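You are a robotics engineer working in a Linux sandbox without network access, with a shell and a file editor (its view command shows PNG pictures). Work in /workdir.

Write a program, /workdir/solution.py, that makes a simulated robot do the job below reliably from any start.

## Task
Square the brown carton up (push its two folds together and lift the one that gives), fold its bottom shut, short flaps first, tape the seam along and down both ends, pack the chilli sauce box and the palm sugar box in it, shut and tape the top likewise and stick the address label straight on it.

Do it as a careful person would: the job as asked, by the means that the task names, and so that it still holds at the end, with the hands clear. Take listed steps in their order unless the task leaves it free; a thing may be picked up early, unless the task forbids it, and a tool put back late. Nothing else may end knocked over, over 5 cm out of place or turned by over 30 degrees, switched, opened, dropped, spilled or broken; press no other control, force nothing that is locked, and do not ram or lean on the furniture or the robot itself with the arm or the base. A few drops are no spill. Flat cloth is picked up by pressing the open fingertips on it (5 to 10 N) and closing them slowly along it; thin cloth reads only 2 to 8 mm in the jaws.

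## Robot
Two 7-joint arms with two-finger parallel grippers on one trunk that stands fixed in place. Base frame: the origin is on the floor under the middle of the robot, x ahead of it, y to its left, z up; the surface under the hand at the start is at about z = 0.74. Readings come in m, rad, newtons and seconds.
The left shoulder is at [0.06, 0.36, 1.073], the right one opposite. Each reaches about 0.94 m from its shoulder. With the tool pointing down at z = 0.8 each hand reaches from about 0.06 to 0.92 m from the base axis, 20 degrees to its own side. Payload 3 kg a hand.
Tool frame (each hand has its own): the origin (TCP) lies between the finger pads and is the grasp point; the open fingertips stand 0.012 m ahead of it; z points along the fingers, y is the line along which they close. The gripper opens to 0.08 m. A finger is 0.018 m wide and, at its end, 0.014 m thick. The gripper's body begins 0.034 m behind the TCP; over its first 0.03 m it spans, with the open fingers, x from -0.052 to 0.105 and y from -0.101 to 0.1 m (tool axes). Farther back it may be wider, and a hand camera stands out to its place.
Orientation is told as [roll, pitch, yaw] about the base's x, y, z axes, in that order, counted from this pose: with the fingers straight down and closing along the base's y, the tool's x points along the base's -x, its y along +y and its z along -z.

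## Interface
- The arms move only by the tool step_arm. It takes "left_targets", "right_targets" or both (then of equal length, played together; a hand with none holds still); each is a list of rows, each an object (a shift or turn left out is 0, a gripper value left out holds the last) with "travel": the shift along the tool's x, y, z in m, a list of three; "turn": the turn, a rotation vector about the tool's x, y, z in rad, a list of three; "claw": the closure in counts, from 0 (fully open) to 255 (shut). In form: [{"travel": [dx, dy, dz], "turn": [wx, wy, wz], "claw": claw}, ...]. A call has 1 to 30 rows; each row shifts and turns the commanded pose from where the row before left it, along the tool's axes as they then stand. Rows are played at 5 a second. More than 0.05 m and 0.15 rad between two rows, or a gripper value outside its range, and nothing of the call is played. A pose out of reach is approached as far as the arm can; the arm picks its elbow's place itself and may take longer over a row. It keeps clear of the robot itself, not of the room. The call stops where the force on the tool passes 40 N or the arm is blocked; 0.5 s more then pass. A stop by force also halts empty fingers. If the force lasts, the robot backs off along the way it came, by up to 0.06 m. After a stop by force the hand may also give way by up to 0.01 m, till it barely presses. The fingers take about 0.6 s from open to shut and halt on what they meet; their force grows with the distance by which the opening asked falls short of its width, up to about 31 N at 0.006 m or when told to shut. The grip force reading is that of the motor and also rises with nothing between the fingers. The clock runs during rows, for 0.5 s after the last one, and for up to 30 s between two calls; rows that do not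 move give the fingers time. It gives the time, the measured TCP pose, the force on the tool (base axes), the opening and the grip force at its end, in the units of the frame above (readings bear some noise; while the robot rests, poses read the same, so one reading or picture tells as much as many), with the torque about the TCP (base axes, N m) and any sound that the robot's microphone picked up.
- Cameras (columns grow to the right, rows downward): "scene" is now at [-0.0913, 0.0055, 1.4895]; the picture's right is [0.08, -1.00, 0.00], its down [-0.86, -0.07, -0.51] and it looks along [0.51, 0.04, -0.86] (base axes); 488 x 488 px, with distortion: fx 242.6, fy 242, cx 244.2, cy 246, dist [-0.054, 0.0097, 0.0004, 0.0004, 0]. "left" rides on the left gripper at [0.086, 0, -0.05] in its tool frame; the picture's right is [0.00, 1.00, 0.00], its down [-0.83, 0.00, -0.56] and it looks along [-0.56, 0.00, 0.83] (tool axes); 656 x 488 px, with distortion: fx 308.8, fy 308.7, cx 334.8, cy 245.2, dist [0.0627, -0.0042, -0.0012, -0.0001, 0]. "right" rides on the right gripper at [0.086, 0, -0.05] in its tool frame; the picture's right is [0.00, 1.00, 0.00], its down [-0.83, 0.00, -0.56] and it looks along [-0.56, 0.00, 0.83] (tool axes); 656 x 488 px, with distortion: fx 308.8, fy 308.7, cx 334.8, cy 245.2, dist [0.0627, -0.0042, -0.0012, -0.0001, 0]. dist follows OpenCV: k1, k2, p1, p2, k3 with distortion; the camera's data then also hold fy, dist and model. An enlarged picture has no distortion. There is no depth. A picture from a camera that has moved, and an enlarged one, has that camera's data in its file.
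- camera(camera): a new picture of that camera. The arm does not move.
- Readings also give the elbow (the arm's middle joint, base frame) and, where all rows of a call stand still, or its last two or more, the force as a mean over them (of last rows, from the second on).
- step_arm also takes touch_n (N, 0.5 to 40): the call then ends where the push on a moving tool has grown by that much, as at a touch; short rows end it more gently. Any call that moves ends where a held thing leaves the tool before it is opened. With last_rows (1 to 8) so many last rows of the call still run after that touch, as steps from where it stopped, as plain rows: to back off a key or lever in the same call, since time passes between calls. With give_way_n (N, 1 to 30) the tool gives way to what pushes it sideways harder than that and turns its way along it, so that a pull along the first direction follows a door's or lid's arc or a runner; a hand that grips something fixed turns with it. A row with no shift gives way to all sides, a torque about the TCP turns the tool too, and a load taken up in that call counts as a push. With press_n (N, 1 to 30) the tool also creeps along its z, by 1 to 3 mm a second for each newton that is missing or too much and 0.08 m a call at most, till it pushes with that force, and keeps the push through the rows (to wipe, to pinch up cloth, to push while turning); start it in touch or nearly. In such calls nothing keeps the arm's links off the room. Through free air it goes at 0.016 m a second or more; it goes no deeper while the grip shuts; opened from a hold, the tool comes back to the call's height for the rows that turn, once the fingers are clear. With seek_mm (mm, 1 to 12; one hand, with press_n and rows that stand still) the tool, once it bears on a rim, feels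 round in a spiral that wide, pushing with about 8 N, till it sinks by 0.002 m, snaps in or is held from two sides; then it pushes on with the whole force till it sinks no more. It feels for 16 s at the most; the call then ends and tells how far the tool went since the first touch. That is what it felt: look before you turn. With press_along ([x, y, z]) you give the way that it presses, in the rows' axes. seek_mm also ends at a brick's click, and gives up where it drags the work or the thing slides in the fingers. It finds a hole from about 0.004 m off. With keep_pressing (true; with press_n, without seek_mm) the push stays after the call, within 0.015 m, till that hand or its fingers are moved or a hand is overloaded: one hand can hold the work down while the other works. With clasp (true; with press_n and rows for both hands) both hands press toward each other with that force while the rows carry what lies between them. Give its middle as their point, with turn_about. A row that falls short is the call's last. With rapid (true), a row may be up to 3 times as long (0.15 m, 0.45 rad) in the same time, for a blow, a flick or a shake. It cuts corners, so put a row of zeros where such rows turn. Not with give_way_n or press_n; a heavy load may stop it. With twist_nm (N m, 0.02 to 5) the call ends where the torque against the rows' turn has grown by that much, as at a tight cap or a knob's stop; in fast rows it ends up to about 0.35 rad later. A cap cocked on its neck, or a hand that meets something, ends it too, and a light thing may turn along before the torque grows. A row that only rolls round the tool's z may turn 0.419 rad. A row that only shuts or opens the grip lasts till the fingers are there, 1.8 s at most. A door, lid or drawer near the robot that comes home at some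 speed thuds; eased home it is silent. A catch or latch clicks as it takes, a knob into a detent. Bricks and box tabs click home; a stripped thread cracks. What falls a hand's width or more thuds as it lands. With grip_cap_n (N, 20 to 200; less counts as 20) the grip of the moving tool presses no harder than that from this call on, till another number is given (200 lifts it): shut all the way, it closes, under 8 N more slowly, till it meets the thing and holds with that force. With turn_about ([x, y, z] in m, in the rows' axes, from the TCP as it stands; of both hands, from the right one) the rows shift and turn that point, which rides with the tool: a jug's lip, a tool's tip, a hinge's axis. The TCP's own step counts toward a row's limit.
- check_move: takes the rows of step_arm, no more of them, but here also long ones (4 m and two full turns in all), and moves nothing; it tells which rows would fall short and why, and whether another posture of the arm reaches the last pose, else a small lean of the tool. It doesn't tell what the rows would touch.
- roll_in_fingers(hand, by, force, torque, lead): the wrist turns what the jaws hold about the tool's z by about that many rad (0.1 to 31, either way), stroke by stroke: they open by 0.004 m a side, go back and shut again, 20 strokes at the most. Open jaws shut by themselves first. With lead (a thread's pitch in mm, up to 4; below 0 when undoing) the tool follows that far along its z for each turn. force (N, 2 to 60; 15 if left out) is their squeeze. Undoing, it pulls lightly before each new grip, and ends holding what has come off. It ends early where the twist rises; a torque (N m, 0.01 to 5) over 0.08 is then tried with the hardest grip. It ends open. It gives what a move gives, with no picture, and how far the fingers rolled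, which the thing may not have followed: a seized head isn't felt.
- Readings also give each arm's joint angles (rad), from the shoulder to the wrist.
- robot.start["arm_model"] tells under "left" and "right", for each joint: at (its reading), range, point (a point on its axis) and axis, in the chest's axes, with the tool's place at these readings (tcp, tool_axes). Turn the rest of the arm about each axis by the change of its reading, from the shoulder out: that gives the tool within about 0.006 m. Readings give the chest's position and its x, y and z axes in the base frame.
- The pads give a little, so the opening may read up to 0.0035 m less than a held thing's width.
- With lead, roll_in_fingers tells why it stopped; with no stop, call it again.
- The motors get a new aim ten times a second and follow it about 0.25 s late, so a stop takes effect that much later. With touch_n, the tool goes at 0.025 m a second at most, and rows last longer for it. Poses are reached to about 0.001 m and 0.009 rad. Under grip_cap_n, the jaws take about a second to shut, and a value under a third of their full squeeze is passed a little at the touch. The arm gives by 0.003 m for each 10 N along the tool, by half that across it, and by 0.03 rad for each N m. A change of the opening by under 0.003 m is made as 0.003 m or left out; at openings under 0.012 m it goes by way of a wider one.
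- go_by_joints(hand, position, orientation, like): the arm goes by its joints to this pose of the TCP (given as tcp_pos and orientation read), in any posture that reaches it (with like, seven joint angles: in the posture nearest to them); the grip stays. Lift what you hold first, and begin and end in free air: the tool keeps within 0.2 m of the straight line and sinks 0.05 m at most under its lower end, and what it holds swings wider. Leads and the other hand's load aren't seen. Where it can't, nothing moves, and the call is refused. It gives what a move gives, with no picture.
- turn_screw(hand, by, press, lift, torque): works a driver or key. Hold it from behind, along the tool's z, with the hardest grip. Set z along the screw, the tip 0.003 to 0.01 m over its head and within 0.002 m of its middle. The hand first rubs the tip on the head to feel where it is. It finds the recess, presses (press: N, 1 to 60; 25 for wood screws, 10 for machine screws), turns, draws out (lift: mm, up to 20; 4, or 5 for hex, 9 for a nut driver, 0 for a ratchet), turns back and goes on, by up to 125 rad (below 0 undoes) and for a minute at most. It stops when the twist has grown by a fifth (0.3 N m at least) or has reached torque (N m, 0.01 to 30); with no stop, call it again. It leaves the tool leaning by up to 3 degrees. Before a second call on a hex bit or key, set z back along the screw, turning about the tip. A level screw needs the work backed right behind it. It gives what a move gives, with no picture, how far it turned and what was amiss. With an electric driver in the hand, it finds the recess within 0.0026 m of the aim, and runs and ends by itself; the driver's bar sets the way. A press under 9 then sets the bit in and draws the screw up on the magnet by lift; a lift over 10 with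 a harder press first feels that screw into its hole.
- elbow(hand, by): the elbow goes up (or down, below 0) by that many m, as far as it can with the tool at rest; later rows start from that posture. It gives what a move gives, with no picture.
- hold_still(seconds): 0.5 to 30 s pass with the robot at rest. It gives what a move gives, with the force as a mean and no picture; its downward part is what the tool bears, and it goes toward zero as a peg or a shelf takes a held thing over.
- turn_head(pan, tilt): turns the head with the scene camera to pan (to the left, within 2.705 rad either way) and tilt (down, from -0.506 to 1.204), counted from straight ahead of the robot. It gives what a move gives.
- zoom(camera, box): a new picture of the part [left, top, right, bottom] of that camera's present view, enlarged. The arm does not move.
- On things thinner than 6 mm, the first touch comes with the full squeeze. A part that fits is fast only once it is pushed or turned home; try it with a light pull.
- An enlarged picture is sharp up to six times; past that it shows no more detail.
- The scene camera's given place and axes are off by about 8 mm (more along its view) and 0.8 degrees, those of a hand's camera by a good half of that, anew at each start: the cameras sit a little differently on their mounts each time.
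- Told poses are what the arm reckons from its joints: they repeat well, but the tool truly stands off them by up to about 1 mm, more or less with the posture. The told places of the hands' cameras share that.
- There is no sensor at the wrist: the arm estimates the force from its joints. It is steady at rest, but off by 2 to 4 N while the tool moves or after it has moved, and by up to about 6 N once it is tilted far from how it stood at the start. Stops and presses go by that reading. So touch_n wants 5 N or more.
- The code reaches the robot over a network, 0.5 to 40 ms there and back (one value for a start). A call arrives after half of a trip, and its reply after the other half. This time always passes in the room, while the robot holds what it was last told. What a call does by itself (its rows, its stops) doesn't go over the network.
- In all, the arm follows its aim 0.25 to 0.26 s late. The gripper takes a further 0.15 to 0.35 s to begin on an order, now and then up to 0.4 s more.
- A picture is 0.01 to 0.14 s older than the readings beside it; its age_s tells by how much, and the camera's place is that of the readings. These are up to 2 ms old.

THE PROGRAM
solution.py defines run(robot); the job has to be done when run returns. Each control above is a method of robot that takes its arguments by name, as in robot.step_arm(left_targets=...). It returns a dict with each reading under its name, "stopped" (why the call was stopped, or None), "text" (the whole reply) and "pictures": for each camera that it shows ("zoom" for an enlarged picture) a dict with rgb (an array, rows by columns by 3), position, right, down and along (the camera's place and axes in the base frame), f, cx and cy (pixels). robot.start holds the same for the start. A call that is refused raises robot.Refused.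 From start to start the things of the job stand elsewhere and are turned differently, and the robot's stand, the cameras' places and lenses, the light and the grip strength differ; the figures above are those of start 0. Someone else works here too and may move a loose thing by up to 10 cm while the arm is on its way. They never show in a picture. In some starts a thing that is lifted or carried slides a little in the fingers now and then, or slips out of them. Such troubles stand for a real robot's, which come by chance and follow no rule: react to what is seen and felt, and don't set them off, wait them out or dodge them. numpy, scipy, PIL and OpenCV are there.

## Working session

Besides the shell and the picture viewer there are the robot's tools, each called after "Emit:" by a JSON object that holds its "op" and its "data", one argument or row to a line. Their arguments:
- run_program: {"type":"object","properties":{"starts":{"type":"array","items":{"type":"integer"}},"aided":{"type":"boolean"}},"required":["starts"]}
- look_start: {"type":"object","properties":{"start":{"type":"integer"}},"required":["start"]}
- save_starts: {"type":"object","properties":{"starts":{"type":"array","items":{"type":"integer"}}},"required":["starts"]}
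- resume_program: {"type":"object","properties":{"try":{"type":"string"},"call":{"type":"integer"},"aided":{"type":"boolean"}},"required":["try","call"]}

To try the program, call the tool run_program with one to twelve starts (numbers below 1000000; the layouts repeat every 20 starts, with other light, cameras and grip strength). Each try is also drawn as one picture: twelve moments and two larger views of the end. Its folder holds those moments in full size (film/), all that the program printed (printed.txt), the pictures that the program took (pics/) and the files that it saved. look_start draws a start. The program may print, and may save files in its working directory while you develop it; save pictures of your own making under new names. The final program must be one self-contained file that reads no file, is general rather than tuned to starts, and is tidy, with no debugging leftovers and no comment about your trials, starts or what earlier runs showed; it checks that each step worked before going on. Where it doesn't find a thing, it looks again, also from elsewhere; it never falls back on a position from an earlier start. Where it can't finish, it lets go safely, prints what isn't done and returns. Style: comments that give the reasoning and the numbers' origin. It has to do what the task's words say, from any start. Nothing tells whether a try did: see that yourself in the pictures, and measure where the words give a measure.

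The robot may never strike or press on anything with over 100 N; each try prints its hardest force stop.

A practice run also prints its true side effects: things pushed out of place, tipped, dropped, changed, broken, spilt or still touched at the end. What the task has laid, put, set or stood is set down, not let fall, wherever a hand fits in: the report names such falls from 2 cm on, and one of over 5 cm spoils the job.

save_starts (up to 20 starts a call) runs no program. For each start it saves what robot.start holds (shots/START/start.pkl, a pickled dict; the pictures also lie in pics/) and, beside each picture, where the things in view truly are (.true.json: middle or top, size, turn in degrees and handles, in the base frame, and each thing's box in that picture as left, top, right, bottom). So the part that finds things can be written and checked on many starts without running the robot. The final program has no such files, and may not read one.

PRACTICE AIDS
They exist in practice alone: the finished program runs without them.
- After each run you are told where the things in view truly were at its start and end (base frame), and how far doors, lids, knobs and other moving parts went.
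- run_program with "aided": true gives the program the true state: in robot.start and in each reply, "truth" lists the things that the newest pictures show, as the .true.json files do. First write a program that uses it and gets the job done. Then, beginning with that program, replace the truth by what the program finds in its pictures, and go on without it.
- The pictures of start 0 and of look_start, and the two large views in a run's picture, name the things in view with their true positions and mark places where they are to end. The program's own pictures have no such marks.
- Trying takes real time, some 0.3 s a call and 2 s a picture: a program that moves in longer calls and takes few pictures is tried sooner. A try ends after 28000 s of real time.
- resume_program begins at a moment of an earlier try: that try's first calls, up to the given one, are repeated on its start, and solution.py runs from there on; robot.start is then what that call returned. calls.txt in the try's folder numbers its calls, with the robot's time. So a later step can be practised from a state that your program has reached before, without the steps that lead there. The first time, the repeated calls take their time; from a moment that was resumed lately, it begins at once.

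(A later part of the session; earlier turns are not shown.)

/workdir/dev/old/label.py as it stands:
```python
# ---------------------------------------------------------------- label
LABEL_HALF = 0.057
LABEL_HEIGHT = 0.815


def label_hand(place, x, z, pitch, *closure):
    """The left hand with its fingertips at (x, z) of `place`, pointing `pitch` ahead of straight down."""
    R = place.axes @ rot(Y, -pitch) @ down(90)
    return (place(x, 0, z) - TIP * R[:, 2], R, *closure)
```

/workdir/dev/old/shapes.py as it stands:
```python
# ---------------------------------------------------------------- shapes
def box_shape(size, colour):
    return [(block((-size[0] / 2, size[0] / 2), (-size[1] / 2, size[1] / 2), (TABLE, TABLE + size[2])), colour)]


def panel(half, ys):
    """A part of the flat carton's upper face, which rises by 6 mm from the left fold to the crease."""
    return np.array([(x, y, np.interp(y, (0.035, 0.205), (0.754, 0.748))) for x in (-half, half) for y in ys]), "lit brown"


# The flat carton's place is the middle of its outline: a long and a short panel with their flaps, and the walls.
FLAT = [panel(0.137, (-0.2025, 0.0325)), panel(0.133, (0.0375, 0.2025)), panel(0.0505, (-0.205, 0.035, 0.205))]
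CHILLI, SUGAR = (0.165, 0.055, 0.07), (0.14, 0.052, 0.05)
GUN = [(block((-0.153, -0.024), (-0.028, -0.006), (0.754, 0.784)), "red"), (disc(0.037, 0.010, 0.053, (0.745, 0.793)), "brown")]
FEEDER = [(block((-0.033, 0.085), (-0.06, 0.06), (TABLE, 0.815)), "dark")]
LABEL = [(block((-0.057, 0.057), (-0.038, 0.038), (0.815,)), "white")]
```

```bash
cd /workdir/dev; ls; wc -l *.py; cat all.sh; cat gun.py
```

```text
all.sh
base.py
boxes.py
boxset.py
carton.py
clr.py
core.py
dbg.py
dry.py
e1.py
e2.py
e3.py
ed.py
edges.pkl
eyes.py
findset.py
flaps.py
gripset.py
gun.py
gunset.py
ikset.py
job.py
kin.py
label.py
labset.py
layouts.pkl
lib.py
locset.py
margins.py
mk.sh
mont.py
old
parkset.py
plan.py
res.py
rollset.py
rooms.py
shapes.py
sight.py
sq.py
sq17.py
sweep.py
sweep2.py
tapeset.py
tapeset2.py
tiltset.py
tr.sh
truth.py
vis.py
wallset.py
wayset.py
works.pkl
wrap.py
xdrop.py
    88 base.py
   121 boxes.py
    38 boxset.py
   219 carton.py
    31 clr.py
   272 core.py
    46 dbg.py
    57 dry.py
    40 e1.py
    65 e2.py
    49 e3.py
     4 ed.py
   141 eyes.py
    27 findset.py
   115 flaps.py
    23 gripset.py
   180 gun.py
    12 gunset.py
    21 ikset.py
   218 job.py
    41 kin.py
    57 label.py
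    11 labset.py
    19 lib.py
    38 locset.py
    15 margins.py
    13 mont.py
    29 parkset.py
    86 plan.py
    16 res.py
    13 rollset.py
    10 rooms.py
    42 shapes.py
   231 sight.py
    14 sq.py
    11 sq17.py
    44 sweep.py
    23 sweep2.py
    23 tapeset.py
    23 tapeset2.py
    24 tiltset.py
    18 truth.py
    44 vis.py
    14 wallset.py
    21 wayset.py
    85 wrap.py
    33 xdrop.py
  2765 total
#!/bin/bash
cd /workdir/dev; ./mk.sh core.py sight.py shapes.py plan.py eyes.py carton.py flaps.py gun.py boxes.py label.py job.py "$@"
# ---------------------------------------------------------------- tape gun
# The gun's own axes: u from the handle to the roller, v across (it tapes toward -v), w up as it lies.
HANDLE_WIDTH = 0.022
HANDLE_FRONT = np.array([-0.0225, -0.017, 0.015])  # the upper edge of its end at the roll
ROLLER = np.array([0.1415, -0.0495, 0.0])
GUN_TOE = np.array([0.1535, -0.0495, -0.029])
GUN_POSTURE = (1.0, 0.6, -1.65, 2.4, 1.5, 1.0, 1.25)  # elbow inward: the wrist then has the range for the gun's half turn


class Grip:
    """How the right hand holds the gun, which has slid `slide` out of the fingers since it was taken."""
    # The fingers slant from -w toward u, the camera on the w side.  Beyond about 45 degrees the handle would meet the palm.
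    AXES = rot(Y, -43) @ down(180)

    def __init__(self, slide=0.0):
        self.slide, self.tcp = slide, np.array([-0.095 - slide, -0.017, 0.005])

    def hand(self, point, where, axes):
        """The hand's pose that has the gun's `point` at `where`, with the gun's axes as given."""
        return where + axes @ (self.tcp - point), axes @ self.AXES


def see_grip(arms, eyes):
    """How far the gun has slid, from where the red handle ends in the hand's picture."""
    if arms.width("right") < HANDLE_WIDTH / 2:
        raise Slipped("the gun slipped")
    picture, (p, R) = eyes.look("right"), arms.pose("right")
    slides = np.arange(-0.02, 0.03, 0.0005)
    line = p + (HANDLE_FRONT + slides[:, None] * X - Grip().tcp) @ Grip.AXES @ R.T
    redness = picture.profiles("plain red", picture.project(line)[None])[0]
    slide = slides[np.argmin(redness > redness[0] / 2)]
    # Where that end is not in its line, the fingers are near the other one.
    return Grip(slide if slide > -0.008 else 0.05)


def raising_way(gun, heading, grip):
    """From the gun lying at `gun` to upright, its toe on the table for as long as it would droop."""
    toe = gun(*GUN_TOE[:2], TABLE + 0.0005)
    pivot = within("right", toe, 0.645)  # should it slip and topple, it then stays within reach
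    way = []
    for pitch, swing, slide, lift in (
            (0, 0, 0, 0), (10, 0, 0.3, 0), (18, 0.03, 0.7, 0), (26, 0.08, 1, 0), (33, 0.15, 1, 0), (40, 0.23, 1, 0), (48, 0.31, 1, 0), (55, 0.4, 1, 0),
            (62, 0.48, 1, 0), (69, 0.56, 1, 0.001), (76, 0.68, 1, 0.008), (83, 0.82, 1, 0.02), (90, 1, 1, 0.04)):
        axes = rot(Z, gun.yaw + swing * (heading + 180 - gun.yaw)) @ rot(Y, pitch)
        way.append(grip.hand(GUN_TOE, toe + slide * (pivot - toe) + lift * Z, axes))
    return way


def grip_gun(arms, eyes, gun):
    def hand(place):
        return Grip().hand(np.zeros(3), place(0, 0, GUN_MID), place.axes)

    def look(place):
        arms.swing("right", raised(hand(place), 0.25), GUN_POSTURE)
        arms.go("right", raised(hand(place), 0.14, claw(0.06)))
        return eyes.look("right")

    for _ in range(3):
        pose = hand(eyes.approach("right", gun, look))
        arms.go("right", raised(pose, 0.035))
        if not arms.go("right", pose, step=0.005, touch_n=12) and abs(arms.grip("right", SHUT) - HANDLE_WIDTH) < 0.003:
            return
        arms.grip("right", OPEN)
        arms.withdraw("right")
        eyes.find(gun, ["right"])
    raise Trouble("the gun's handle does not come between the fingers")


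def put_gun(arms, home, heading, grip):
    way = raising_way(home, heading, grip)
    with suppress(Blocked):  # the wrist may come to its end a little early; the gun then sinks the rest of the way
        arms.go("right", way[:0:-1], step=0.03)
        arms.go("right", way[0], step=0.005, touch_n=15)


WRIST_RANGE = (-100, 175)  # the headings that the right hand reaches as it points down


def reaching(p, yaw):
    """The right hand pointing down at p; beyond 0.75 m it leans, which brings its wrist nearer to the shoulder."""
    out = at_height(p, 0) - SHOULDER["right"]
    return p, rot(np.cross(out, Z), np.clip(200 * (np.linalg.norm(out) - 0.75), 0, 20)) @ down(yaw)


def move_gun(arms, place, goal, spot, width):
    """Take the gun from above at `spot` and carry it just over the table; tells whether the wrist allowed all of the turn."""
    heading = wrap(place.yaw - 80) + 80
    yaw = heading if heading < WRIST_RANGE[1] else heading - 180
    pose = reaching(place(spot), yaw)
    arms.go("right", [(arms.aim["right"][0], down(yaw), claw(width + 0.03)),
                      (at_height(within("right", pose[0], 0.8), 0.93), pose[1]), raised(pose, 0.045)])
    if arms.go("right", pose, step=0.005, touch_n=12) or abs(arms.grip("right", SHUT) - width) > 0.007:
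        raise Slipped("the gun does not come between the fingers")
    turn = max(goal.yaw - heading, WRIST_RANGE[0] - yaw)
    before = goal.origin - 0.05 * X * (abs(turn) > 30)  # so that it swings clear of the leaflet
    way = [(place.origin, 0), *((before, turn * share) for share in np.linspace(0, 1, 5)), (goal.origin, turn)]
    way = [reaching(Place(*p[:2], heading + turned)(spot), yaw + turned) for p, turned in way]
    arms.go("right", [raised(pose, 0.012) for pose in way], step=0.03)
    arms.go("right", way[-1], step=0.004)
    return yaw == heading


def tilt_gun(arms, place, edge, angles, lift=0.0):
    """Tilt the held gun about its edge at y = `edge` of `place`, rising by `lift` on the way, and let it go."""
    (p, R), pivot = arms.aim["right"], place(0, edge, TABLE)
    arms.go("right", [(pivot + tilt @ (p - pivot) + lift * angle / angles[-1] * Z, tilt @ R)
                      for angle in angles for tilt in [rot(place.axes @ X, angle)]], step=0.01)
    arms.grip("right", OPEN)
    arms.shift("right", -0.06 * arms.aim["right"][1][:, 2], step=0.008)


def right_gun(arms, eyes, gun, home):
    """Do the next thing that it takes to get the fallen gun home and face up."""
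    place = eyes.approach("right", gun, lambda place: eyes.look_down("right", place.origin, 0, 1.03))
    if gun.shape is GUN:
        move_gun(arms, place, home, (-0.055, -0.017, GUN_MID + 0.005), HANDLE_WIDTH)
    elif gun.shape is GUN_OVER:
        # Tilted over the roll's rim, it comes to stand on the roll; the lift keeps the level hand's body off the table.
        # That takes it 0.1 m toward the robot, so it starts from the middle of the table's depth.
        goal = Place(eyes.front + 0.29, home.origin[1], -45)
        if move_gun(arms, place, goal, (-0.06, 0.017, GUN_MID), HANDLE_WIDTH):
            tilt_gun(arms, goal, -0.063, np.arange(10, 81, 10), 0.022)
    else:
        # Held by its roll's top and tilted well past its balance, it sinks onto its plate.  The tilt takes reach,
        # so it is made near the shoulder, and with the wrist going toward the robot.
        side = -1 if gun.shape is GUN_ON_ROLLER else 1
        goal = Place(*within("right", home(0, 0.075 * side, 0), 0.64)[:2], -15 * side)
        if move_gun(arms, place, goal, (0.03, -0.002 * side, 0.833), 0.053):
            tilt_gun(arms, goal, -0.027 * side, side * np.arange(10, 51, 10))


def lay_strip(arms, carton, rim, grip, until):
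    """Roll the tape up the right end wall, over the edge and along the seam to y = `until`."""
    def roll(*points, step):
        """Each point: the roller's axis along the seam and over the top, and the handle's lean ahead of upright."""
        arms.go("right", carton.way([
            grip.hand(ROLLER, np.array([0, y, rim + 2 * BOARD + z]),
                      np.column_stack([(0, -sin(lean), -cos(lean)), (0, -cos(lean), sin(lean)), -X]))
            for y, z, lean in points]), step=step)

    # The roller (radius 12 mm) comes up to the wall in small steps, till the tape is heard to take: the carton is too
    # light for a harder push.  At -62 degrees the roller is what touches first.
    wall = -(HALF_LONG + BOARD + 0.012)
    landing = -0.112  # the tape pulls the roller back by up to 8 mm, and it would catch on the flaps' edge
    try:
        roll((wall - 0.03, -0.04, -30), (wall - 0.015, -0.04, -62), step=0.03)
        for y in np.arange(wall - 0.006, wall + 0.012, 0.0015):
            roll((y, -0.04, -62), step=0.0015)
            if arms.heard("rip"):
                break
        roll((y + 0.001, -0.039, -62), (y + 0.001, 0, -62), step=0.004)
        roll((y, 0.014, -55), (y + 0.008, 0.02, -25), (landing, 0.018, 5), step=0.015)
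        for z in (0.009, 0.007, 0.005):
            roll((landing, 0.018, 5), (landing, z, 5), step=0.003)
            roll((-0.06, z, 5), step=0.01)
            if arms.heard("rip"):
                break
            roll((-0.06, 0.018, 5), step=0.01)
        else:
            until = -0.06
        if until > -0.06:  # the tape now holds the flaps, so the left hand can make way
            with suppress(Short):
                arms.go("left", [arms.shifted("left", carton.axes @ (0, 0.02, 0.05)), (REST["left"][0], arms.aim["left"][1])])
            roll((until, z, 5), step=0.012)
        roll((until, 0.03, 0), (-0.2, 0.04, -10), step=0.025)
    except Blocked:
        arms.shift("right", carton.axes @ (0, -0.02, 0.03), step=0.01)
        roll((-0.2, 0.04, -10), step=0.025)


def tape_lies(arms, eyes, carton, rim, until):
    """Whether the tape, a deeper orange than the board, runs from down the right end along the seam to `until`."""
    arms.go("right", carton.way([(np.array([0, -0.21, rim + 0.12]), leaning(-Y, 11), OPEN)]))
    picture = eyes.look("right")
    arms.withdraw("right")
    line = [(-HALF_LONG - BOARD, rim - z) for z in (0.028, 0.02, 0.012)] + [(y, rim + BOARD) for y in np.arange(-0.11, until, 0.01)]
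    # The tape is 48 mm wide.  Sun and shade change the colour too, so it is compared just across the tape's edges.
    across = np.array([[(x, y, z) for x in (-0.033, -0.015, 0.015, 0.033)] for y, z in line])
    depth = picture.read(picture.chroma.sum(2), picture.project(carton.points(across)))
    return np.abs(depth[:, (1, 2)] - depth[:, (0, 3)]).max(1).min() > 0.08
```

```bash
cd /workdir/dev; cat job.py; cat xdrop.py; cat /tmp/x1.py; cat wrap.py; cat tr.sh; ls /workdir/runs | tail -20
```

```text
# ---------------------------------------------------------------- the job
class Job:
    def __init__(self, robot):
        self.robot, self.arms = robot, Arms(robot)
        self.flat = Thing("flat carton", [FLAT], range(-90, 90, 4), [FLAT_ROUGH])
        self.gun = Thing("tape gun", GUN_SHAPES, range(-180, 180, 6), GUN_ROUGHS)
        self.label = Thing("address label", [LABEL], range(-60, 61, 5))
        self.feeder = Thing("label feeder", [FEEDER], ())
        self.chilli, self.sugar = Box("chilli sauce box", CHILLI, "red"), Box("palm sugar box", SUGAR, "yellow")
        self.chilli.beside, self.sugar.beside = [self.sugar, self.feeder, self.label], [self.chilli, self.feeder, self.label]
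        self.eyes = self.work = self.carton = self.gun_home = None

    def steps(self):
        return [("make room for the carton", self.prepare),
                ("square the carton up", self.square_up),
                ("fold its bottom shut", lambda: self.shut(RIM_BOTTOM_UP)),
                ("tape its bottom", lambda: self.tape(RIM_BOTTOM_UP)),
                ("turn it upright", self.turn_upright),
                ("pack the chilli sauce box", lambda: self.pack(self.chilli, 1, 18, 0.8205)),
                ("pack the palm sugar box", lambda: self.pack(self.sugar, -1, 9, 0.808)),
                ("fold its top shut", lambda: self.shut(RIM_UPRIGHT)),
                ("tape its top", lambda: self.tape(RIM_UPRIGHT)),
                ("stick the label on", self.stick_label)]

    def see_carton(self, shape, state, near=None):
        self.arms.withdraw()
        self.carton = self.eyes.locate(shape, Sleeve(near) if near else self.carton, state)

    def see_held_carton(self, rim):
        self.carton = self.eyes.locate(shut_shape(rim), self.carton, "shut", in_view=0.6)

    def prepare(self):
        self.arms.withdraw()
        self.eyes = Eyes(self.robot, self.arms)
        self.eyes.calibrate(self.flat)
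        self.make_room()

    def make_room(self):
        """Park the boxes and slide the carton to the work place, one at a time, looking afresh after each."""
        eyes = self.eyes
        for _ in range(8):
            self.gun_home, self.feeder.place = eyes.find(self.gun), eyes.find(self.label)
            for thing in (self.chilli, self.sugar, self.flat):
                eyes.find(thing)
            fixed = self.feeder.footprint() + self.gun.footprint()
            best = choose_work_place(eyes.front, fixed)
            if not (self.work and self.work.near(best, 0.025, 6)):
                self.work = best
            goal = self.work.moved(0, -0.085)  # the flat carton's middle, with its lower long wall on the work place
            way = choose_sliding_way(self.flat.place, goal, fixed)
            for box, room in ((self.sugar, WORK_ROOM), (self.chilli, WORK_ROOM + WRIST_ROOM)):
                taken = placed(self.work, room) + [footprint(FLAT_ROUGH, place)[0] for place in way]
                if gap(box.footprint(), taken) < 0.005:
                    spot = choose_parking(box, taken, eyes.front, eyes.left)
                    if not box.place.near(spot, 0.02, 180):
                        try:
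                            park_box(self.arms, eyes, box, spot)
                            box.place = spot
                        except (Slipped, Blocked):
                            self.arms.release("left")
                        self.arms.withdraw("left")
                        break
            else:
                if self.flat.place.near(goal, 0.008, 2):
                    return
                with suppress(Blocked):
                    slide_flat(self.arms, way)
                self.arms.withdraw()
        raise Trouble("the work place does not come clear")

    def square_up(self):
        for _ in range(3):
            crease = self.flat.place.moved(0, -0.035)  # between the two lower walls
            if take_folds(self.arms, crease):
                break
            self.arms.withdraw()
            self.make_room()
        else:
            raise Trouble("the folds do not come between the hands")
        open_sleeve(self.arms, crease)
        self.carton = Sleeve(self.flat.place.moved(0, 0.06), 17, lying=True)
        self.see_carton(LYING, "opened")
        stand_bottom_up(self.arms, self.carton, self.work)
        self.see_carton(open_shape(RIM_BOTTOM_UP), "standing on its flaps", self.work)
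        spread(self.arms, self.carton, RIM_BOTTOM_UP, both=False)
        self.see_carton(open_shape(RIM_BOTTOM_UP, (0, 45)), "standing with its far flap spread")

    def shut(self, rim):
        arms, shape = self.arms, open_shape(rim, (45 * (rim == RIM_UPRIGHT), 45))
        for _ in range(3):
            with suppress(Blocked):
                fold_short_flaps(arms, self.carton, rim)
                fold_near_flap(arms, self.carton, rim)
                break
            self.see_carton(shape, "open")  # it has slid away from under the fingers
            swivel(arms, self.carton, self.work, HALF_LONG + BOARD, rim)
            self.see_carton(shape, "back at the work place", self.work)
        else:
            raise Trouble("the flaps do not stay down")
        fold_far_flap(arms, self.carton, rim)
        self.see_held_carton(rim)

    def tape(self, rim):
        """One strip up the right end and along the seam; then the carton is turned round for the other end."""
        shape = shut_shape(rim)
        self.strip(rim, 0.112)
        self.see_carton(shape, "held shut by the tape")
        turn_round(self.arms, self.carton, self.work, rim + BOARD)
        self.see_carton(shape, "turned round", self.work)
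        hold_seam(self.arms, self.carton, rim, 9)
        self.strip(rim, -0.06)
        self.see_carton(shape, "held shut by the tape")

    def strip(self, rim, until):
        """Lay a strip while the left hand holds the flaps; where it fails, another goes over it."""
        arms, eyes = self.arms, self.eyes
        for _ in range(8):
            try:
                self.fetch_gun()
                grip = see_grip(arms, eyes)
                if grip.slide < 0.02:  # else it is put down and taken afresh
                    lay_strip(arms, self.carton, rim, grip, until)
                    grip = see_grip(arms, eyes)
                put_gun(arms, self.gun_home, self.carton.yaw, grip)
            except (Slipped, Blocked):
                arms.release("right")
            self.tidy_gun()
            self.see_held_carton(rim)
            if tape_lies(arms, eyes, self.carton, rim, 0.105):
                return
            hold_seam(arms, self.carton, rim, 7)
        raise Trouble("the tape does not lie along the seam")

    def fetch_gun(self):
        left_at = self.gun.place
        grip_gun(self.arms, self.eyes, self.gun)
        if not self.gun.place.near(left_at, 0.02, 10):  # someone has put it elsewhere, and there it shall stay
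            self.gun_home = self.gun.place
        self.arms.go("right", raising_way(self.gun.place, self.carton.yaw, Grip())[1:], step=0.03)

    def tidy_gun(self):
        for _ in range(8):
            self.arms.grip("right", OPEN)
            self.arms.withdraw("right")
            if self.eyes.find(self.gun, ["right"]).near(self.gun_home, 0.02, 10) and self.gun.shape is GUN:
                return
            with suppress(Slipped, Blocked):
                right_gun(self.arms, self.eyes, self.gun, self.gun_home)
        raise Trouble("the gun does not come back to its place")

    def turn_upright(self):
        stand_upright(self.arms, self.carton, self.work)
        self.see_carton(open_shape(RIM_UPRIGHT), "upright", self.work)
        spread(self.arms, self.carton, RIM_UPRIGHT, both=True)
        self.see_carton(open_shape(RIM_UPRIGHT, (45, 45)), "upright with its flaps spread")

    def pack(self, box, *how):
        arms, eyes, shape = self.arms, self.eyes, open_shape(RIM_UPRIGHT, (45, 45))
        for _ in range(4):
            eyes.find(box)
            try:
                grip_box(arms, eyes, box, PACKING_DEPTH)
                arms.shift("left", (1.02 - arms.aim["left"][0][2]) * Z, step=0.03)
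                self.carton = eyes.locate(shape, self.carton, "open for packing", in_view=0.6)
                pack_box(arms, box, self.carton, *how)
            except (Slipped, Blocked):
                arms.release("left")
            done = packed(arms, eyes, box, self.carton)
            self.see_carton(shape, "open for packing")
            if done:
                box.place = None
                return
        raise Trouble(f"the {box.name} is not in the carton")

    def stick_label(self):
        arms, eyes, top = self.arms, self.eyes, RIM_UPRIGHT + BOARD
        room = placed(eyes.find(self.label), LABEL_ROOM)
        clear = next(place for y in np.arange(0, 1, 0.01) for place in [self.carton.changed(0, -y, 0)]
                     if gap(footprint(shut_shape(RIM_UPRIGHT), place), room) > 0.01)
        if not clear.near(self.carton, 0.005, 1):
            swivel(arms, self.carton, clear, HALF_LONG + BOARD, top)
            self.see_carton(shut_shape(RIM_UPRIGHT), "clear of the feeder", clear)
        for _ in range(3):
            spot = self.carton.moved(0.045, 0).turned(-90)  # on the far flap, which carries all of it
            with suppress(Slipped):
                if fit([eyes.close_up(LABEL, self.label.place)], LABEL, self.label.place)[1] > 0.6:
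                    take_label(arms, eyes, self.label)
                else:  # neither on the feeder nor on the carton, it clings to a finger
                    arms.grip("left", SHUT)
                    arms.swing("left", label_hand(spot, -0.12, 1.05, 20), LABEL_POSTURE)
                lay_label(arms, spot, top)
                press_label(arms, spot, top)
            self.see_carton(shut_shape(RIM_UPRIGHT), "shut")
            slant = label_slant(eyes, self.carton.moved(0.045, 0).turned(-90), top)
            if slant is not None:
                if slant > 5:
                    raise Trouble(f"the label lies {slant:.0f} degrees askew")
                return
        raise Trouble("the label does not come onto the carton")

    def let_go(self):
        for hand in HANDS:
            with suppress(Trouble, self.robot.Refused):
                self.arms.release(hand)
                self.arms.withdraw(hand)


def run(robot):
    job = Job(robot)
    steps = job.steps()
    for done, (_, step) in enumerate(steps):
        try:
            step()
        except (Trouble, robot.Refused) as trouble:
            job.let_go()
            print(f"Stopped, since {trouble}.  Not done: {'; '.join(name for name, _ in steps[done:])}.")
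            return
    print("The carton is packed, taped and labelled.")
LAST=0
GUN_ON_ROLL,GUN_LEVEL=GUN_SHAPES[2:4]
def true_gun(T):
    t=T.get('red tape gun')
    if not t: return None,None
    h=np.array(t['handles'][0]); tilt=t.get('tilt',0)
    sh=GUN if tilt<45 else GUN_OVER if tilt>135 else GUN_LEVEL if t['centre'][2]>0.797 else GUN_ON_ROLL if h[2]>0.764 else GUN_ON_ROLLER
    d=np.array(t['centre'])-h; yaw=t['yaw']+(180 if d[0]*cos(t['yaw'])+d[1]*sin(t['yaw'])<0 else 0)
    return sh,Place(*t['centre'][:2],wrap(yaw))
NAMES={id(globals()[n]):n for n in('GUN','GUN_OVER','GUN_ON_ROLL','GUN_ON_ROLLER','GUN_LEVEL')}
def extra(job,spy):
    a=job.arms; job.prepare(); e=job.eyes; g=job.gun
    pickle.dump(dict(mounts=e.mounts,edges=(e.front,e.left)),open('state1.pkl','wb'))
    _find=Eyes.find; seq=[]
    def find(s,t,hands=HANDS):
        s.look('scene'); sh,P=true_gun(spy.T)
        if sh is None:
            r=_find(s,t,hands); seq.append('?%s%s'%(NAMES[id(t.shape)][4:],r)); return r
        print('# gunpic',spy.n,NAMES[id(sh)],*P.origin[:2],P.yaw,spy.T['red tape gun'],file=LOG,flush=True)
        if USE_TRUTH:
            t.shape=sh; t.place,share=fit([s.close_up(sh,P)],sh,P); seq.append('%s(%.2f,%.2f,%.0f)%.2f'%(NAMES[id(sh)][4:],*P.origin[:2],P.yaw,share)); return t.place
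        r=_find(s,t,hands); seq.append('%s(%.2f,%.2f,%.0f)'%(NAMES[id(sh)][4:],*P.origin[:2],P.yaw)+('' if t.shape is sh and r.near(P,0.02,8) else 'WRONG %s %s'%(NAMES[id(t.shape)],r))); return r
    Eyes.find=find
    rng=np.random.default_rng(int(abs(job.gun_home.origin[0])*1e6))
    for k in range(N):
        stage=[9,10,12,8,13,7,11,6,10,5][k%10]; seq.clear()
        try:
            with suppress(Slipped):
                grip_gun(a,e,g); way=raising_way(g.place,15,Grip()); a.go('right',way[1:stage+1],step=0.03)
                if stage==13: a.shift('right',np.array([rng.uniform(-.05,0),rng.uniform(0,.1),0.05]))
            job.tidy_gun()
        finally: print(stage,*seq)
USE_TRUTH=False; N=10
LAST=0
GUN_ON_ROLL,GUN_LEVEL=GUN_SHAPES[2:4]
def true_gun(T):
    t=T.get('red tape gun')
    if not t: return None,None
    h=np.array(t['handles'][0]); tilt=t.get('tilt',0)
    sh=GUN if tilt<45 else GUN_OVER if tilt>135 else GUN_LEVEL if t['centre'][2]>0.797 else GUN_ON_ROLL if h[2]>0.764 else GUN_ON_ROLLER
    d=np.array(t['centre'])-h; yaw=t['yaw']+(180 if d[0]*cos(t['yaw'])+d[1]*sin(t['yaw'])<0 else 0)
    return sh,Place(*t['centre'][:2],wrap(yaw))
NAMES={id(globals()[n]):n for n in('GUN','GUN_OVER','GUN_ON_ROLL','GUN_ON_ROLLER','GUN_LEVEL')}
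def extra(job,spy):
    a=job.arms; job.prepare(); e=job.eyes; g=job.gun
    pickle.dump(dict(mounts=e.mounts,edges=(e.front,e.left)),open('state1.pkl','wb'))
    _find=Eyes.find; seq=[]
    def find(s,t,hands=HANDS):
        s.look('scene'); sh,P=true_gun(spy.T)
        if sh is None:
            r=_find(s,t,hands); seq.append('?%s%s'%(NAMES[id(t.shape)][4:],r)); return r
        print('# gunpic',spy.n,NAMES[id(sh)],*P.origin[:2],P.yaw,spy.T['red tape gun'],file=LOG,flush=True)
        if USE_TRUTH:
            t.shape=sh; t.place,share=fit([s.close_up(sh,P)],sh,P); seq.append('%s(%.2f,%.2f,%.0f)%.2f'%(NAMES[id(sh)][4:],*P.origin[:2],P.yaw,share)); return t.place
        r=_find(s,t,hands); seq.append('%s(%.2f,%.2f,%.0f)'%(NAMES[id(sh)][4:],*P.origin[:2],P.yaw)+('' if t.shape is sh and r.near(P,0.02,8) else 'WRONG %s %s'%(NAMES[id(t.shape)],r))); return r
    Eyes.find=find
    rng=np.random.default_rng(int(abs(job.gun_home.origin[0])*1e6))
    for k in range(N):
        stage=[9,10,12,8,13,7,11,6,10,5][k%10]; seq.clear()
        try:
            with suppress(Slipped):
                grip_gun(a,e,g); way=raising_way(g.place,15,Grip()); a.go('right',way[1:stage+1],step=0.03)
                if stage==13: a.shift('right',np.array([rng.uniform(-.05,0),rng.uniform(0,.1),0.05]))
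            job.tidy_gun()
        finally: print(stage,*seq)
USE_TRUTH=False; N=10
N=8
def tilt_gun(arms, place, edge, angles, lift=0.0):
    def snap():
        if lift: arms.robot.zoom(camera='scene',box=[240,150,410,320]); print('# snap',arms.robot.n,arms.robot.T.get('red tape gun'),file=LOG,flush=True)
    (p, R), pivot = arms.aim["right"], place(0, edge, TABLE)
    arms.go("right", [(pivot + tilt @ (p - pivot) + lift * angle / angles[-1] * Z, tilt @ R)
                      for angle in angles for tilt in [rot(place.axes @ X, angle)]], step=0.01); snap()
    arms.grip("right", OPEN); snap()
    arms.shift("right", -0.06 * arms.aim["right"][1][:, 2], step=0.008); snap()
# ---- development wrapper
import sys, pickle, time, traceback
Place.__repr__=lambda s:'(%.4f, %.4f, %.1f deg)'%(*s.origin[:2],s.yaw)
LOG=open('trace.txt','w'); TRUTH={}; SNAP=set()
def where():
    return [(f.name,f.lineno) for f in traceback.extract_stack() if f.name not in ('g','where','bend','move','go','shift','grip','rest','swing','order','<lambda>','look','close_up','w') and f.filename==where.__code__.co_filename][2:]
class Spy:
    def __init__(s,r): s.r=r; s.start=r.start; s.Refused=r.Refused; s.n=0; s.last=''; s.T={}; s.t=0
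    def __getattr__(s,k):
        f=getattr(s.r,k)
        def g(**kw):
            try: o=f(**kw)
            except s.Refused as e: print('REFUSED after',s.n,k,where()[-1:],e); raise
            s.n+=1; W=where(); tag='/'.join(w[0] for w in W[-2:-1])+' %s:%d'%(W[-1] if W else ('',0)); s.t=o.get('t',s.t)
            if o.get('pictures') and o.get('truth'): s.T={t['name']:t for t in o['truth']}; TRUTH[s.n]=(tag,s.T)
            l=[x for x in o.get('text','').splitlines() if 'stops so far' in x]; h=[x for x in o.get('text','').splitlines() if x.startswith('heard')]
            if 'left_tcp_pos' in o and not o.get('pictures'):
                print(s.n,'%.0f'%s.t,k[:4],tag,*['%s%s F%s w%.4f q%s'%(c[0],np.round(o[c+'_tcp_pos'],3),np.round(o[c+'_contact_force']),o[c+'_width'],np.round(o[c+'_joint angles'],1)) for c in HANDS if c+'_targets' in kw or kw.get('hand')==c],o.get('stopped') or '',*h,file=LOG,flush=True)
            else: print(s.n,k,tag,kw.get('camera'),file=LOG,flush=True)
            if (o.get('stopped') and not ('touch_n' in kw and 'as much as was asked' in o['stopped'])) or (l and l[0]!=s.last and ': 0' not in l[0]): print('SPY',s.n,tag,o.get('stopped'),l)
            if any('thud' in x for x in h): print('SPY',s.n,tag,h)
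            if l: s.last=l[0]
            if W and W[-1][0] in SNAP and k=='step_arm': s.n+=1; s.r.zoom(camera='scene',box=[130,130,330,330])
            return o
        return g
def true_place(T,name):
    if name=='carton':
        t=T.get('brown carton'); P=lambda n:T.get('brown carton %s wall'%n,{}).get('centre')
        if not t: return
        yaw=wrap(t['yaw']+90-15,180)+15
        if t['centre'][2]<0.75: c=t['centre']
        elif P('back'): c=(np.array(P('back'))+t['centre'])/2
        elif P('left') and P('right'): c=(np.array(P('left'))+P('right'))/2
        else: return
        return Place(*c[:2],yaw)
    t=T.get({'flat carton':'brown carton','tape gun':'red tape gun'}.get(name,name))
    if t:
        P=Place(*t['centre'][:2],t['yaw']+(90 if name in('flat carton','address label') else 0))
        return P.moved(0,-0.085) if name=='flat carton' else P
def err(spy,name,P):
    Q=true_place(spy.T,name)
    return '%s %s'%(name.split()[-1 if 'box' not in name else 0],P)+(' err %.1f %.1f %.1f'%(*Q.local(P.origin)[:2]*1000,wrap(P.yaw-Q.yaw,180)) if Q else '')
_fit=fit; SH=[0]
def fit(*a,**k):
    r=_fit(*a,**k); SH[0]=r[0].share=r[1]; return r
def hook(cls,name,say):
    f=getattr(cls,name) if cls else globals()[name]
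    def w(*a,**k):
        r=f(*a,**k); say(r,*a,**k); return r
    setattr(cls,name,w) if cls else globals().__setitem__(name,w)
def run(robot):
    np.set_printoptions(suppress=True,linewidth=250); spy=Spy(robot); t0=time.time()
    def note(*a): print('#',*a,file=LOG,flush=True)
    hook(Eyes,'find',lambda r,e,t,*a,**k:note('find',err(spy,t.name,r),'%.2f'%SH[0]))
    hook(Eyes,'approach',lambda r,e,h,t,l:note('approach',err(spy,t.name,r),'%.2f'%SH[0]))
    _loc=Eyes.locate
    def loc(e,s,p,st,**k):
        try: return _loc(e,s,p,st,**k)
        except Trouble:
            Q=true_place(spy.T,'carton'); print('LOCATE FAILED',spy.n,st,'%.2f'%SH[0],Q)
            if not Q: raise
            return Sleeve(Q,p.skew,p.lying)
    Eyes.locate=loc
    hook(Eyes,'locate',lambda r,e,s,p,st,**k:note('locate',st,err(spy,'carton',r),'skew %.1f'%r.skew,'%.2f'%getattr(r,'share',0)))
    hook(Eyes,'calibrate',lambda r,e,t:note('calibrate',err(spy,t.name,t.place),'edges %.3f %.3f'%(e.front,e.left)))
    hook(None,'see_grip',lambda r,*a:note('grip %.4f 43'%r.slide))
    hook(None,'choose_work_place',lambda r,*a:note('work',r))
    hook(None,'label_slant',lambda r,*a:print('label slant',r))
    hook(None,'tape_lies',lambda r,*a:r or print('TAPE NOT SEEN',spy.n))
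    hook(None,'packed',lambda r,*a:r or print('NOT PACKED',spy.n))
    job=Job(spy); steps=job.steps()
    try:
        first=resume(job,spy) if 'resume' in globals() else 0
        if 'extra' in globals(): extra(job,spy)
        for i,(name,step) in list(enumerate(steps+[('end',None)]))[first:]:
            pickle.dump(dict(mounts=job.eyes and job.eyes.mounts,edges=job.eyes and (job.eyes.front,job.eyes.left),**{k:p and (*p.origin[:2],p.yaw) for k,p in dict(work=job.work,carton=job.carton,gun=job.gun.place,flat=job.flat.place).items()}),open('state%d.pkl'%i,'wb'))
            note('STEP',i,name,'call',spy.n)
            if i>=min(LAST,len(steps)): break
            step()
        print('done t=%.0f calls %d real %.0f'%(spy.t,spy.n,time.time()-t0))
    except Trouble as e:
        print('TROUBLE call',spy.n,e,[(f.name,f.lineno) for f in traceback.extract_tb(e.__traceback__)][1:])
        spy.zoom(camera='scene',box=[100,100,400,400]); job.let_go()
    finally: pickle.dump(TRUTH,open('truth.pkl','wb'))
LAST=99
#!/bin/bash
# tr.sh RUN [grep pattern]: compact trace
cat /workdir/runs/$1*/trace.txt | sed -E 's/\[ +/[/g; s/ +/ /g; s/ \]/]/g; s/\. / /g; s/\.\]/]/g' | grep -E "${2:-.}" | cut -c1-${3:-200}
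119_start607
120_start607
121_start706
122_start800
122_start801
122_start802
122_start804
122_start805
122_start807
122_start808
122_start810
122_start811
122_start813
122_start815
122_start816
123_start804
124_start800
124_start802
124_start804
124_start816
```

```bash
cd /workdir/dev; grep -n "snap" /workdir/runs/124_start802/trace.txt | cut -c1-260; grep -n "snap" /workdir/runs/124_start816/trace.txt | cut -c1-260; ls /workdir/runs/124_start802/pics | tail -30; cat shapes.py; cat eyes.py
```

```text
152:118 zoom tilt_gun snap:1828 scene
153:# snap 118 {'name': 'red tape gun', 'centre': [0.693, -0.571, 0.828], 'size': [0.307, 0.125, 0.058], 'yaw': -48.0, 'tilt': 100, 'foot_top_z': [0.76, 0.896], 'handles': [[0.632, -0.5, 0.844]]}
155:120 zoom tilt_gun snap:1828 scene
156:# snap 120 {'name': 'red tape gun', 'centre': [0.684, -0.572, 0.802], 'size': [0.307, 0.125, 0.058], 'yaw': -48.0, 'tilt': 90, 'foot_top_z': [0.74, 0.865], 'handles': [[0.621, -0.503, 0.819]]}
158:122 zoom tilt_gun snap:1828 scene
159:# snap 122 {'name': 'red tape gun', 'centre': [0.653, -0.588, 0.807], 'size': [0.307, 0.125, 0.058], 'yaw': -17.0, 'tilt': 90, 'foot_top_z': [0.73, 0.884], 'handles': [[0.566, -0.561, 0.833]]}
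143:109 zoom tilt_gun snap:1828 scene
144:# snap 109 {'name': 'red tape gun', 'centre': [0.612, -0.691, 0.828], 'size': [0.307, 0.125, 0.058], 'yaw': -40.0, 'tilt': 100, 'foot_top_z': [0.758, 0.898], 'handles': [[0.542, -0.629, 0.847]]}
146:111 zoom tilt_gun snap:1828 scene
147:# snap 111 {'name': 'red tape gun', 'centre': [0.6, -0.684, 0.803], 'size': [0.307, 0.125, 0.058], 'yaw': -44.0, 'tilt': 90, 'foot_top_z': [0.739, 0.866], 'handles': [[0.533, -0.619, 0.821]]}
149:113 zoom tilt_gun snap:1828 scene
150:# snap 113 {'name': 'red tape gun', 'centre': [0.564, -0.701, 0.807], 'size': [0.307, 0.125, 0.058], 'yaw': -11.0, 'tilt': 90, 'foot_top_z': [0.728, 0.887], 'handles': [[0.475, -0.683, 0.835]]}
290:230 zoom tilt_gun snap:1828 scene
291:# snap 230 {'name': 'red tape gun', 'centre': [0.611, -0.684, 0.829], 'size': [0.307, 0.125, 0.058], 'yaw': -43.0, 'tilt': 100, 'foot_top_z': [0.76, 0.898], 'handles': [[0.545, -0.619, 0.848]]}
293:232 zoom tilt_gun snap:1828 scene
294:# snap 232 {'name': 'red tape gun', 'centre': [0.602, -0.68, 0.803], 'size': [0.307, 0.125, 0.058], 'yaw': -48.0, 'tilt': 90, 'foot_top_z': [0.739, 0.866], 'handles': [[0.539, -0.611, 0.821]]}
296:234 zoom tilt_gun snap:1828 scene
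297:# snap 234 {'name': 'red tape gun', 'centre': [0.565, -0.697, 0.808], 'size': [0.307, 0.125, 0.058], 'yaw': -15.0, 'tilt': 90, 'foot_top_z': [0.727, 0.889], 'handles': [[0.478, -0.673, 0.837]]}
159_zoom.json
159_zoom.png
160_zoom.json
160_zoom.png
161_zoom.json
161_zoom.png
163_zoom.json
163_zoom.png
164_zoom.json
164_zoom.png
165_zoom.json
165_zoom.png
166_zoom.json
166_zoom.png
167_zoom.json
167_zoom.png
168_zoom.json
168_zoom.png
169_zoom.json
169_zoom.png
170_zoom.json
170_zoom.png
171_zoom.json
171_zoom.png
173_right.json
173_right.png
176_right.json
176_right.png
179_zoom.json
179_zoom.png
# ---------------------------------------------------------------- the things' shapes, measured in pictures
def box_shape(size, colour):
    return [(block((-size[0] / 2, size[0] / 2), (-size[1] / 2, size[1] / 2), (TABLE, TABLE + size[2])), colour)]


def panel(half, ys):
    """A part of the flat carton's upper face, which rises by 6 mm from the left fold to the crease."""
    return np.array([(x, y, np.interp(y, (0.035, 0.205), (0.754, 0.748))) for x in (-half, half) for y in ys]), "lit brown"


# The flat carton's place is the middle of its outline: a long and a short panel with their flaps, and the walls.
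FLAT = [panel(0.137, (-0.2025, 0.0325)), panel(0.133, (0.0375, 0.2025)), panel(0.0505, (-0.2042, 0.035, 0.2042))]
FLAT_ROUGH = [panel(0.135, (-0.204, 0.204))]
CHILLI, SUGAR = (0.165, 0.055, 0.07), (0.14, 0.052, 0.05)
GUN_MID = 0.769
GUN = [(block((-0.153, -0.024), (-0.028, -0.006), (0.754, 0.784)), "plain red"), (disc(0.037, 0.010, 0.053, (0.745, 0.793)), "brown")]
# Fallen on its other face, it has its plate over much of the roll.
GUN_OVER = [(block((-0.153, -0.024), (0.006, 0.028), (0.745, 0.773)), "plain red"), (disc(0.035, -0.010, 0.053, (0.743, 0.791)), "brown"),
            (np.array([(0.14, 0.057, 0.796), (-0.043, 0.032, 0.796), (-0.043, -0.023, 0.796), (0.062, -0.023, 0.796)]), None)]


def gun_on_edge(side, pitch):
    """The gun standing on its roll (`side` 1) or its roller (-1), its plate toward -`side` y, its handle `pitch` degrees down."""
    roller = np.vstack([disc(0.1415, -0.0495, 0.012, (0.74, 0.793)), block((0.037,), (-0.04, 0.06), (0.745, 0.793))])
    parts = [(corners - GUN_MID * Z) @ (rot(Y, -pitch) @ rot(X, -90 * side)).T for corners in (GUN[0][0], GUN[1][0], roller)]
    lift = TABLE - np.vstack(parts)[:, 2].min()
    return [(corners + lift * Z, colour) for corners, colour in zip(parts, ("plain red", "brown", None))]


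def gun_on_edge_rough(heights):
    """To search for, upright blocks: the sloping handle in two pieces at these heights, and the roll."""
    return [(block(xs, (-0.015, 0.015), (z - 0.013, z + 0.013)), "red") for xs, z in zip(((-0.147, -0.105), (-0.105, -0.06)), heights)
            ] + [(block((-0.01, 0.09), (-0.024, 0.024), (0.765, 0.825)), "warm")]


GUN_ON_ROLLER = gun_on_edge(-1, 6.5)
GUN_SHAPES = [GUN, GUN_OVER, gun_on_edge(1, 21), gun_on_edge(1, 0), GUN_ON_ROLLER]
GUN_ROUGHS = [GUN, GUN_OVER, *map(gun_on_edge_rough, ((0.759, 0.775), (0.82, 0.82), (0.754, 0.759)))]
# The feeder is told in its label's place.
FEEDER_TOP = 0.815
FEEDER = [(block((-0.033, 0.085), (-0.06, 0.06), (TABLE, FEEDER_TOP)), None)]
LABEL = [(block((-0.057, 0.057), (-0.038, 0.038), (FEEDER_TOP,)), "white")]
# ---------------------------------------------------------------- finding things
def within(hand, p, radius):
    """The point, drawn in level toward the hand's shoulder till it lies no farther from it than `radius`."""
    out = at_height(p, 0) - SHOULDER[hand]
    return p - out * max(0, 1 - radius / np.linalg.norm(out))


class Thing:
    """A loose thing: the shapes that it may lie in, the headings to try and, if given, plainer shapes to search for."""

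    def __init__(self, name, shapes, yaws, roughs=None):
        self.name, self.shapes, self.yaws, self.roughs = name, shapes, yaws, roughs or shapes
        self.shape, self.place = shapes[0], None

    def footprint(self):
        return footprint(self.shape, self.place)

    def best_fit(self, picture, shape, place):
        """Shape, place and share of the outline found, starting from this guess.

        From some sides one shape half fits another, so a middling fit is compared with those of the others.
        """
        fits = [(shape, *fit([picture], shape, place))]
        if len(self.shapes) > 1 and 0.3 < fits[0][2] < 0.8:
            fits += [(other, *fit([picture], other, guess)) for other, rough in zip(self.shapes, self.roughs)
                     for guess in search(picture, rough, *around(place, 0.08), self.yaws)]
        return max(fits, key=lambda result: result[2])


class Eyes:
    def __init__(self, robot, arms):
        self.robot, self.arms = robot, arms
        self.mounts = {camera: np.zeros(6) for camera in ("scene", *HANDS)}
        robot.turn_head(pan=-0.2, tilt=0.85)  # has the whole reach of both arms in view
        self.scene = self.look("scene")
        self.front, self.left = table_edges(self.scene)

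    def look(self, camera):
        return Picture(self.robot.camera(camera=camera)["pictures"][camera], self.mounts[camera])

    def close_up(self, shape, place, margin=0.04):
        """An enlarged picture of the shape from the head, which stays as it is."""
        corners = place.points(np.vstack([corners for corners, _ in shape]))
        pixels = self.scene.project(corners)
        half = min(np.ptp(pixels, axis=0).max() / 2 + margin * self.scene.scale(corners).max(), self.scene.size.min() / 2)
        middle = np.clip((pixels.min(0) + pixels.max(0)) / 2, half, self.scene.size - half)
        box = [int(v) for v in (*(middle - half), *(middle + half))]
        return Picture(self.robot.zoom(camera="scene", box=box)["pictures"]["zoom"], self.mounts["scene"])

    def look_down(self, hand, target, yaw, height=1.02):
        """The hand's picture from above, with `target` in its middle, as far as the arm's reach allows."""
        # The camera stands 0.086 behind the TCP and looks 34 degrees ahead.
        p = at_height(target, height) - rot(Z, yaw) @ X * (0.6 * (height + 0.05 - TABLE) - 0.086)
        with suppress(Short):
            self.arms.go(hand, (within(hand, p, 0.72), down(yaw)))
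        return self.look(hand)

    def find(self, thing, hands=HANDS, least=0.6):
        """Look where the thing was last; else search the table from the head, and then with the cameras of these (free) hands.

        It is found once the share `least` of its outline lies on edges in a picture.
        """
        def pictures():
            yield self.look("scene")
            for hand in hands:
                for y in (0.25, -0.05) if hand == "left" else (-0.6, -0.3):
                    yield self.look_down(hand, (self.front + 0.2, y), 0, 1.12)
                self.arms.withdraw(hand)

        def guesses():
            if thing.place:
                yield self.close_up(thing.shape, thing.place), thing.shape, thing.place
            for picture in pictures():
                table = (self.front, self.front + 0.57), (self.left - 1.28, self.left + 0.05)
                found = [(rank, shape, place) for shape, rough in zip(thing.shapes, thing.roughs)
                         for rank, place in enumerate(search(picture, rough, *table, thing.yaws))]
                for _, shape, place in sorted(found, key=lambda guess: guess[0]):
                    yield self.close_up(shape, place) if picture.mount is self.mounts["scene"] else picture, shape, place

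        for guess in guesses():
            shape, place, share = thing.best_fit(*guess)
            if share > least:
                self.arms.withdraw(*hands)
                thing.shape, thing.place = shape, place
                return place
        raise Trouble(f"the {thing.name} is not to be seen")

    def calibrate(self, flat):
        """Find how the three cameras sit on their mounts, from five views of the flat carton."""
        def view(camera, picture):
            seen = search(picture, FLAT_ROUGH, *around(place, 0.05), place.yaw + np.arange(-3, 4, 3))
            return camera, picture, best_of(picture, flat.shape, [place, *seen])[0]

        for _ in range(3):
            flat.place = None
            place = self.find(flat, least=0.4)  # till the mounts are known, the outline misses by a few mm
            views = [view("scene", self.close_up(flat.shape, place))]
            for hand, side in zip(HANDS, (1, -1)):
                for y, yaw in ((0.05, 90), (0.17, 10)):
                    views.append(view(hand, self.look_down(hand, place(0, side * y, 0), place.yaw - side * yaw)))
                self.arms.withdraw(hand)
            flat.place, share = adjust(views, flat.shape, place)
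            # The views only agree if the carton lay still all the while.
            self.scene = self.look("scene")
            if share > 0.6 and fit([self.close_up(flat.shape, place)], flat.shape, flat.place)[0].near(flat.place, 0.003, 1):
                self.front, self.left = table_edges(self.scene)
                return
            for mount in self.mounts.values():
                mount[:] = 0
        raise Trouble("the cameras do not agree on where the carton lies")

    def approach(self, hand, thing, look):
        """Bring the hand over the thing, which may have been moved meanwhile; `look` goes there and takes the picture."""
        for _ in range(4):
            expected = thing.place
            shape, place, share = thing.best_fit(look(expected), thing.shape, expected)
            if share > 0.5:
                thing.shape, thing.place = shape, place
                if place.near(expected, 0.015, 8):
                    return place
            else:
                self.arms.withdraw(hand)
                self.find(thing, [hand])
        raise Trouble(f"the {thing.name} is not where the head sees it")

    def locate(self, shape, place, state, in_view=1.0):
        """Check that the carton has this shape and stands near `place`; gives its exact place.

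        `in_view` is the share of its outline that the left arm is sure to leave free.
        """
        reaches = (0.02, 0.012, 0.006, 0.004)
        for _ in range(3):
            picture = self.close_up(shape, place, 0.06)
            seen, share = fit([picture], shape, place, reaches)
            if share < 0.8 * in_view:
                shifts = grid(*[np.arange(-0.09, 0.1, 0.03)] * 2, 0).reshape(-1, 3)
                seen, share = best_of(picture, shape, [place.changed(*shift) for shift in shifts], reaches=reaches)
            if share > 0.65 * in_view and seen.near(place, 0.04, 10):
                return seen
            place = seen
        raise Trouble(f"the carton is not {state}")
```

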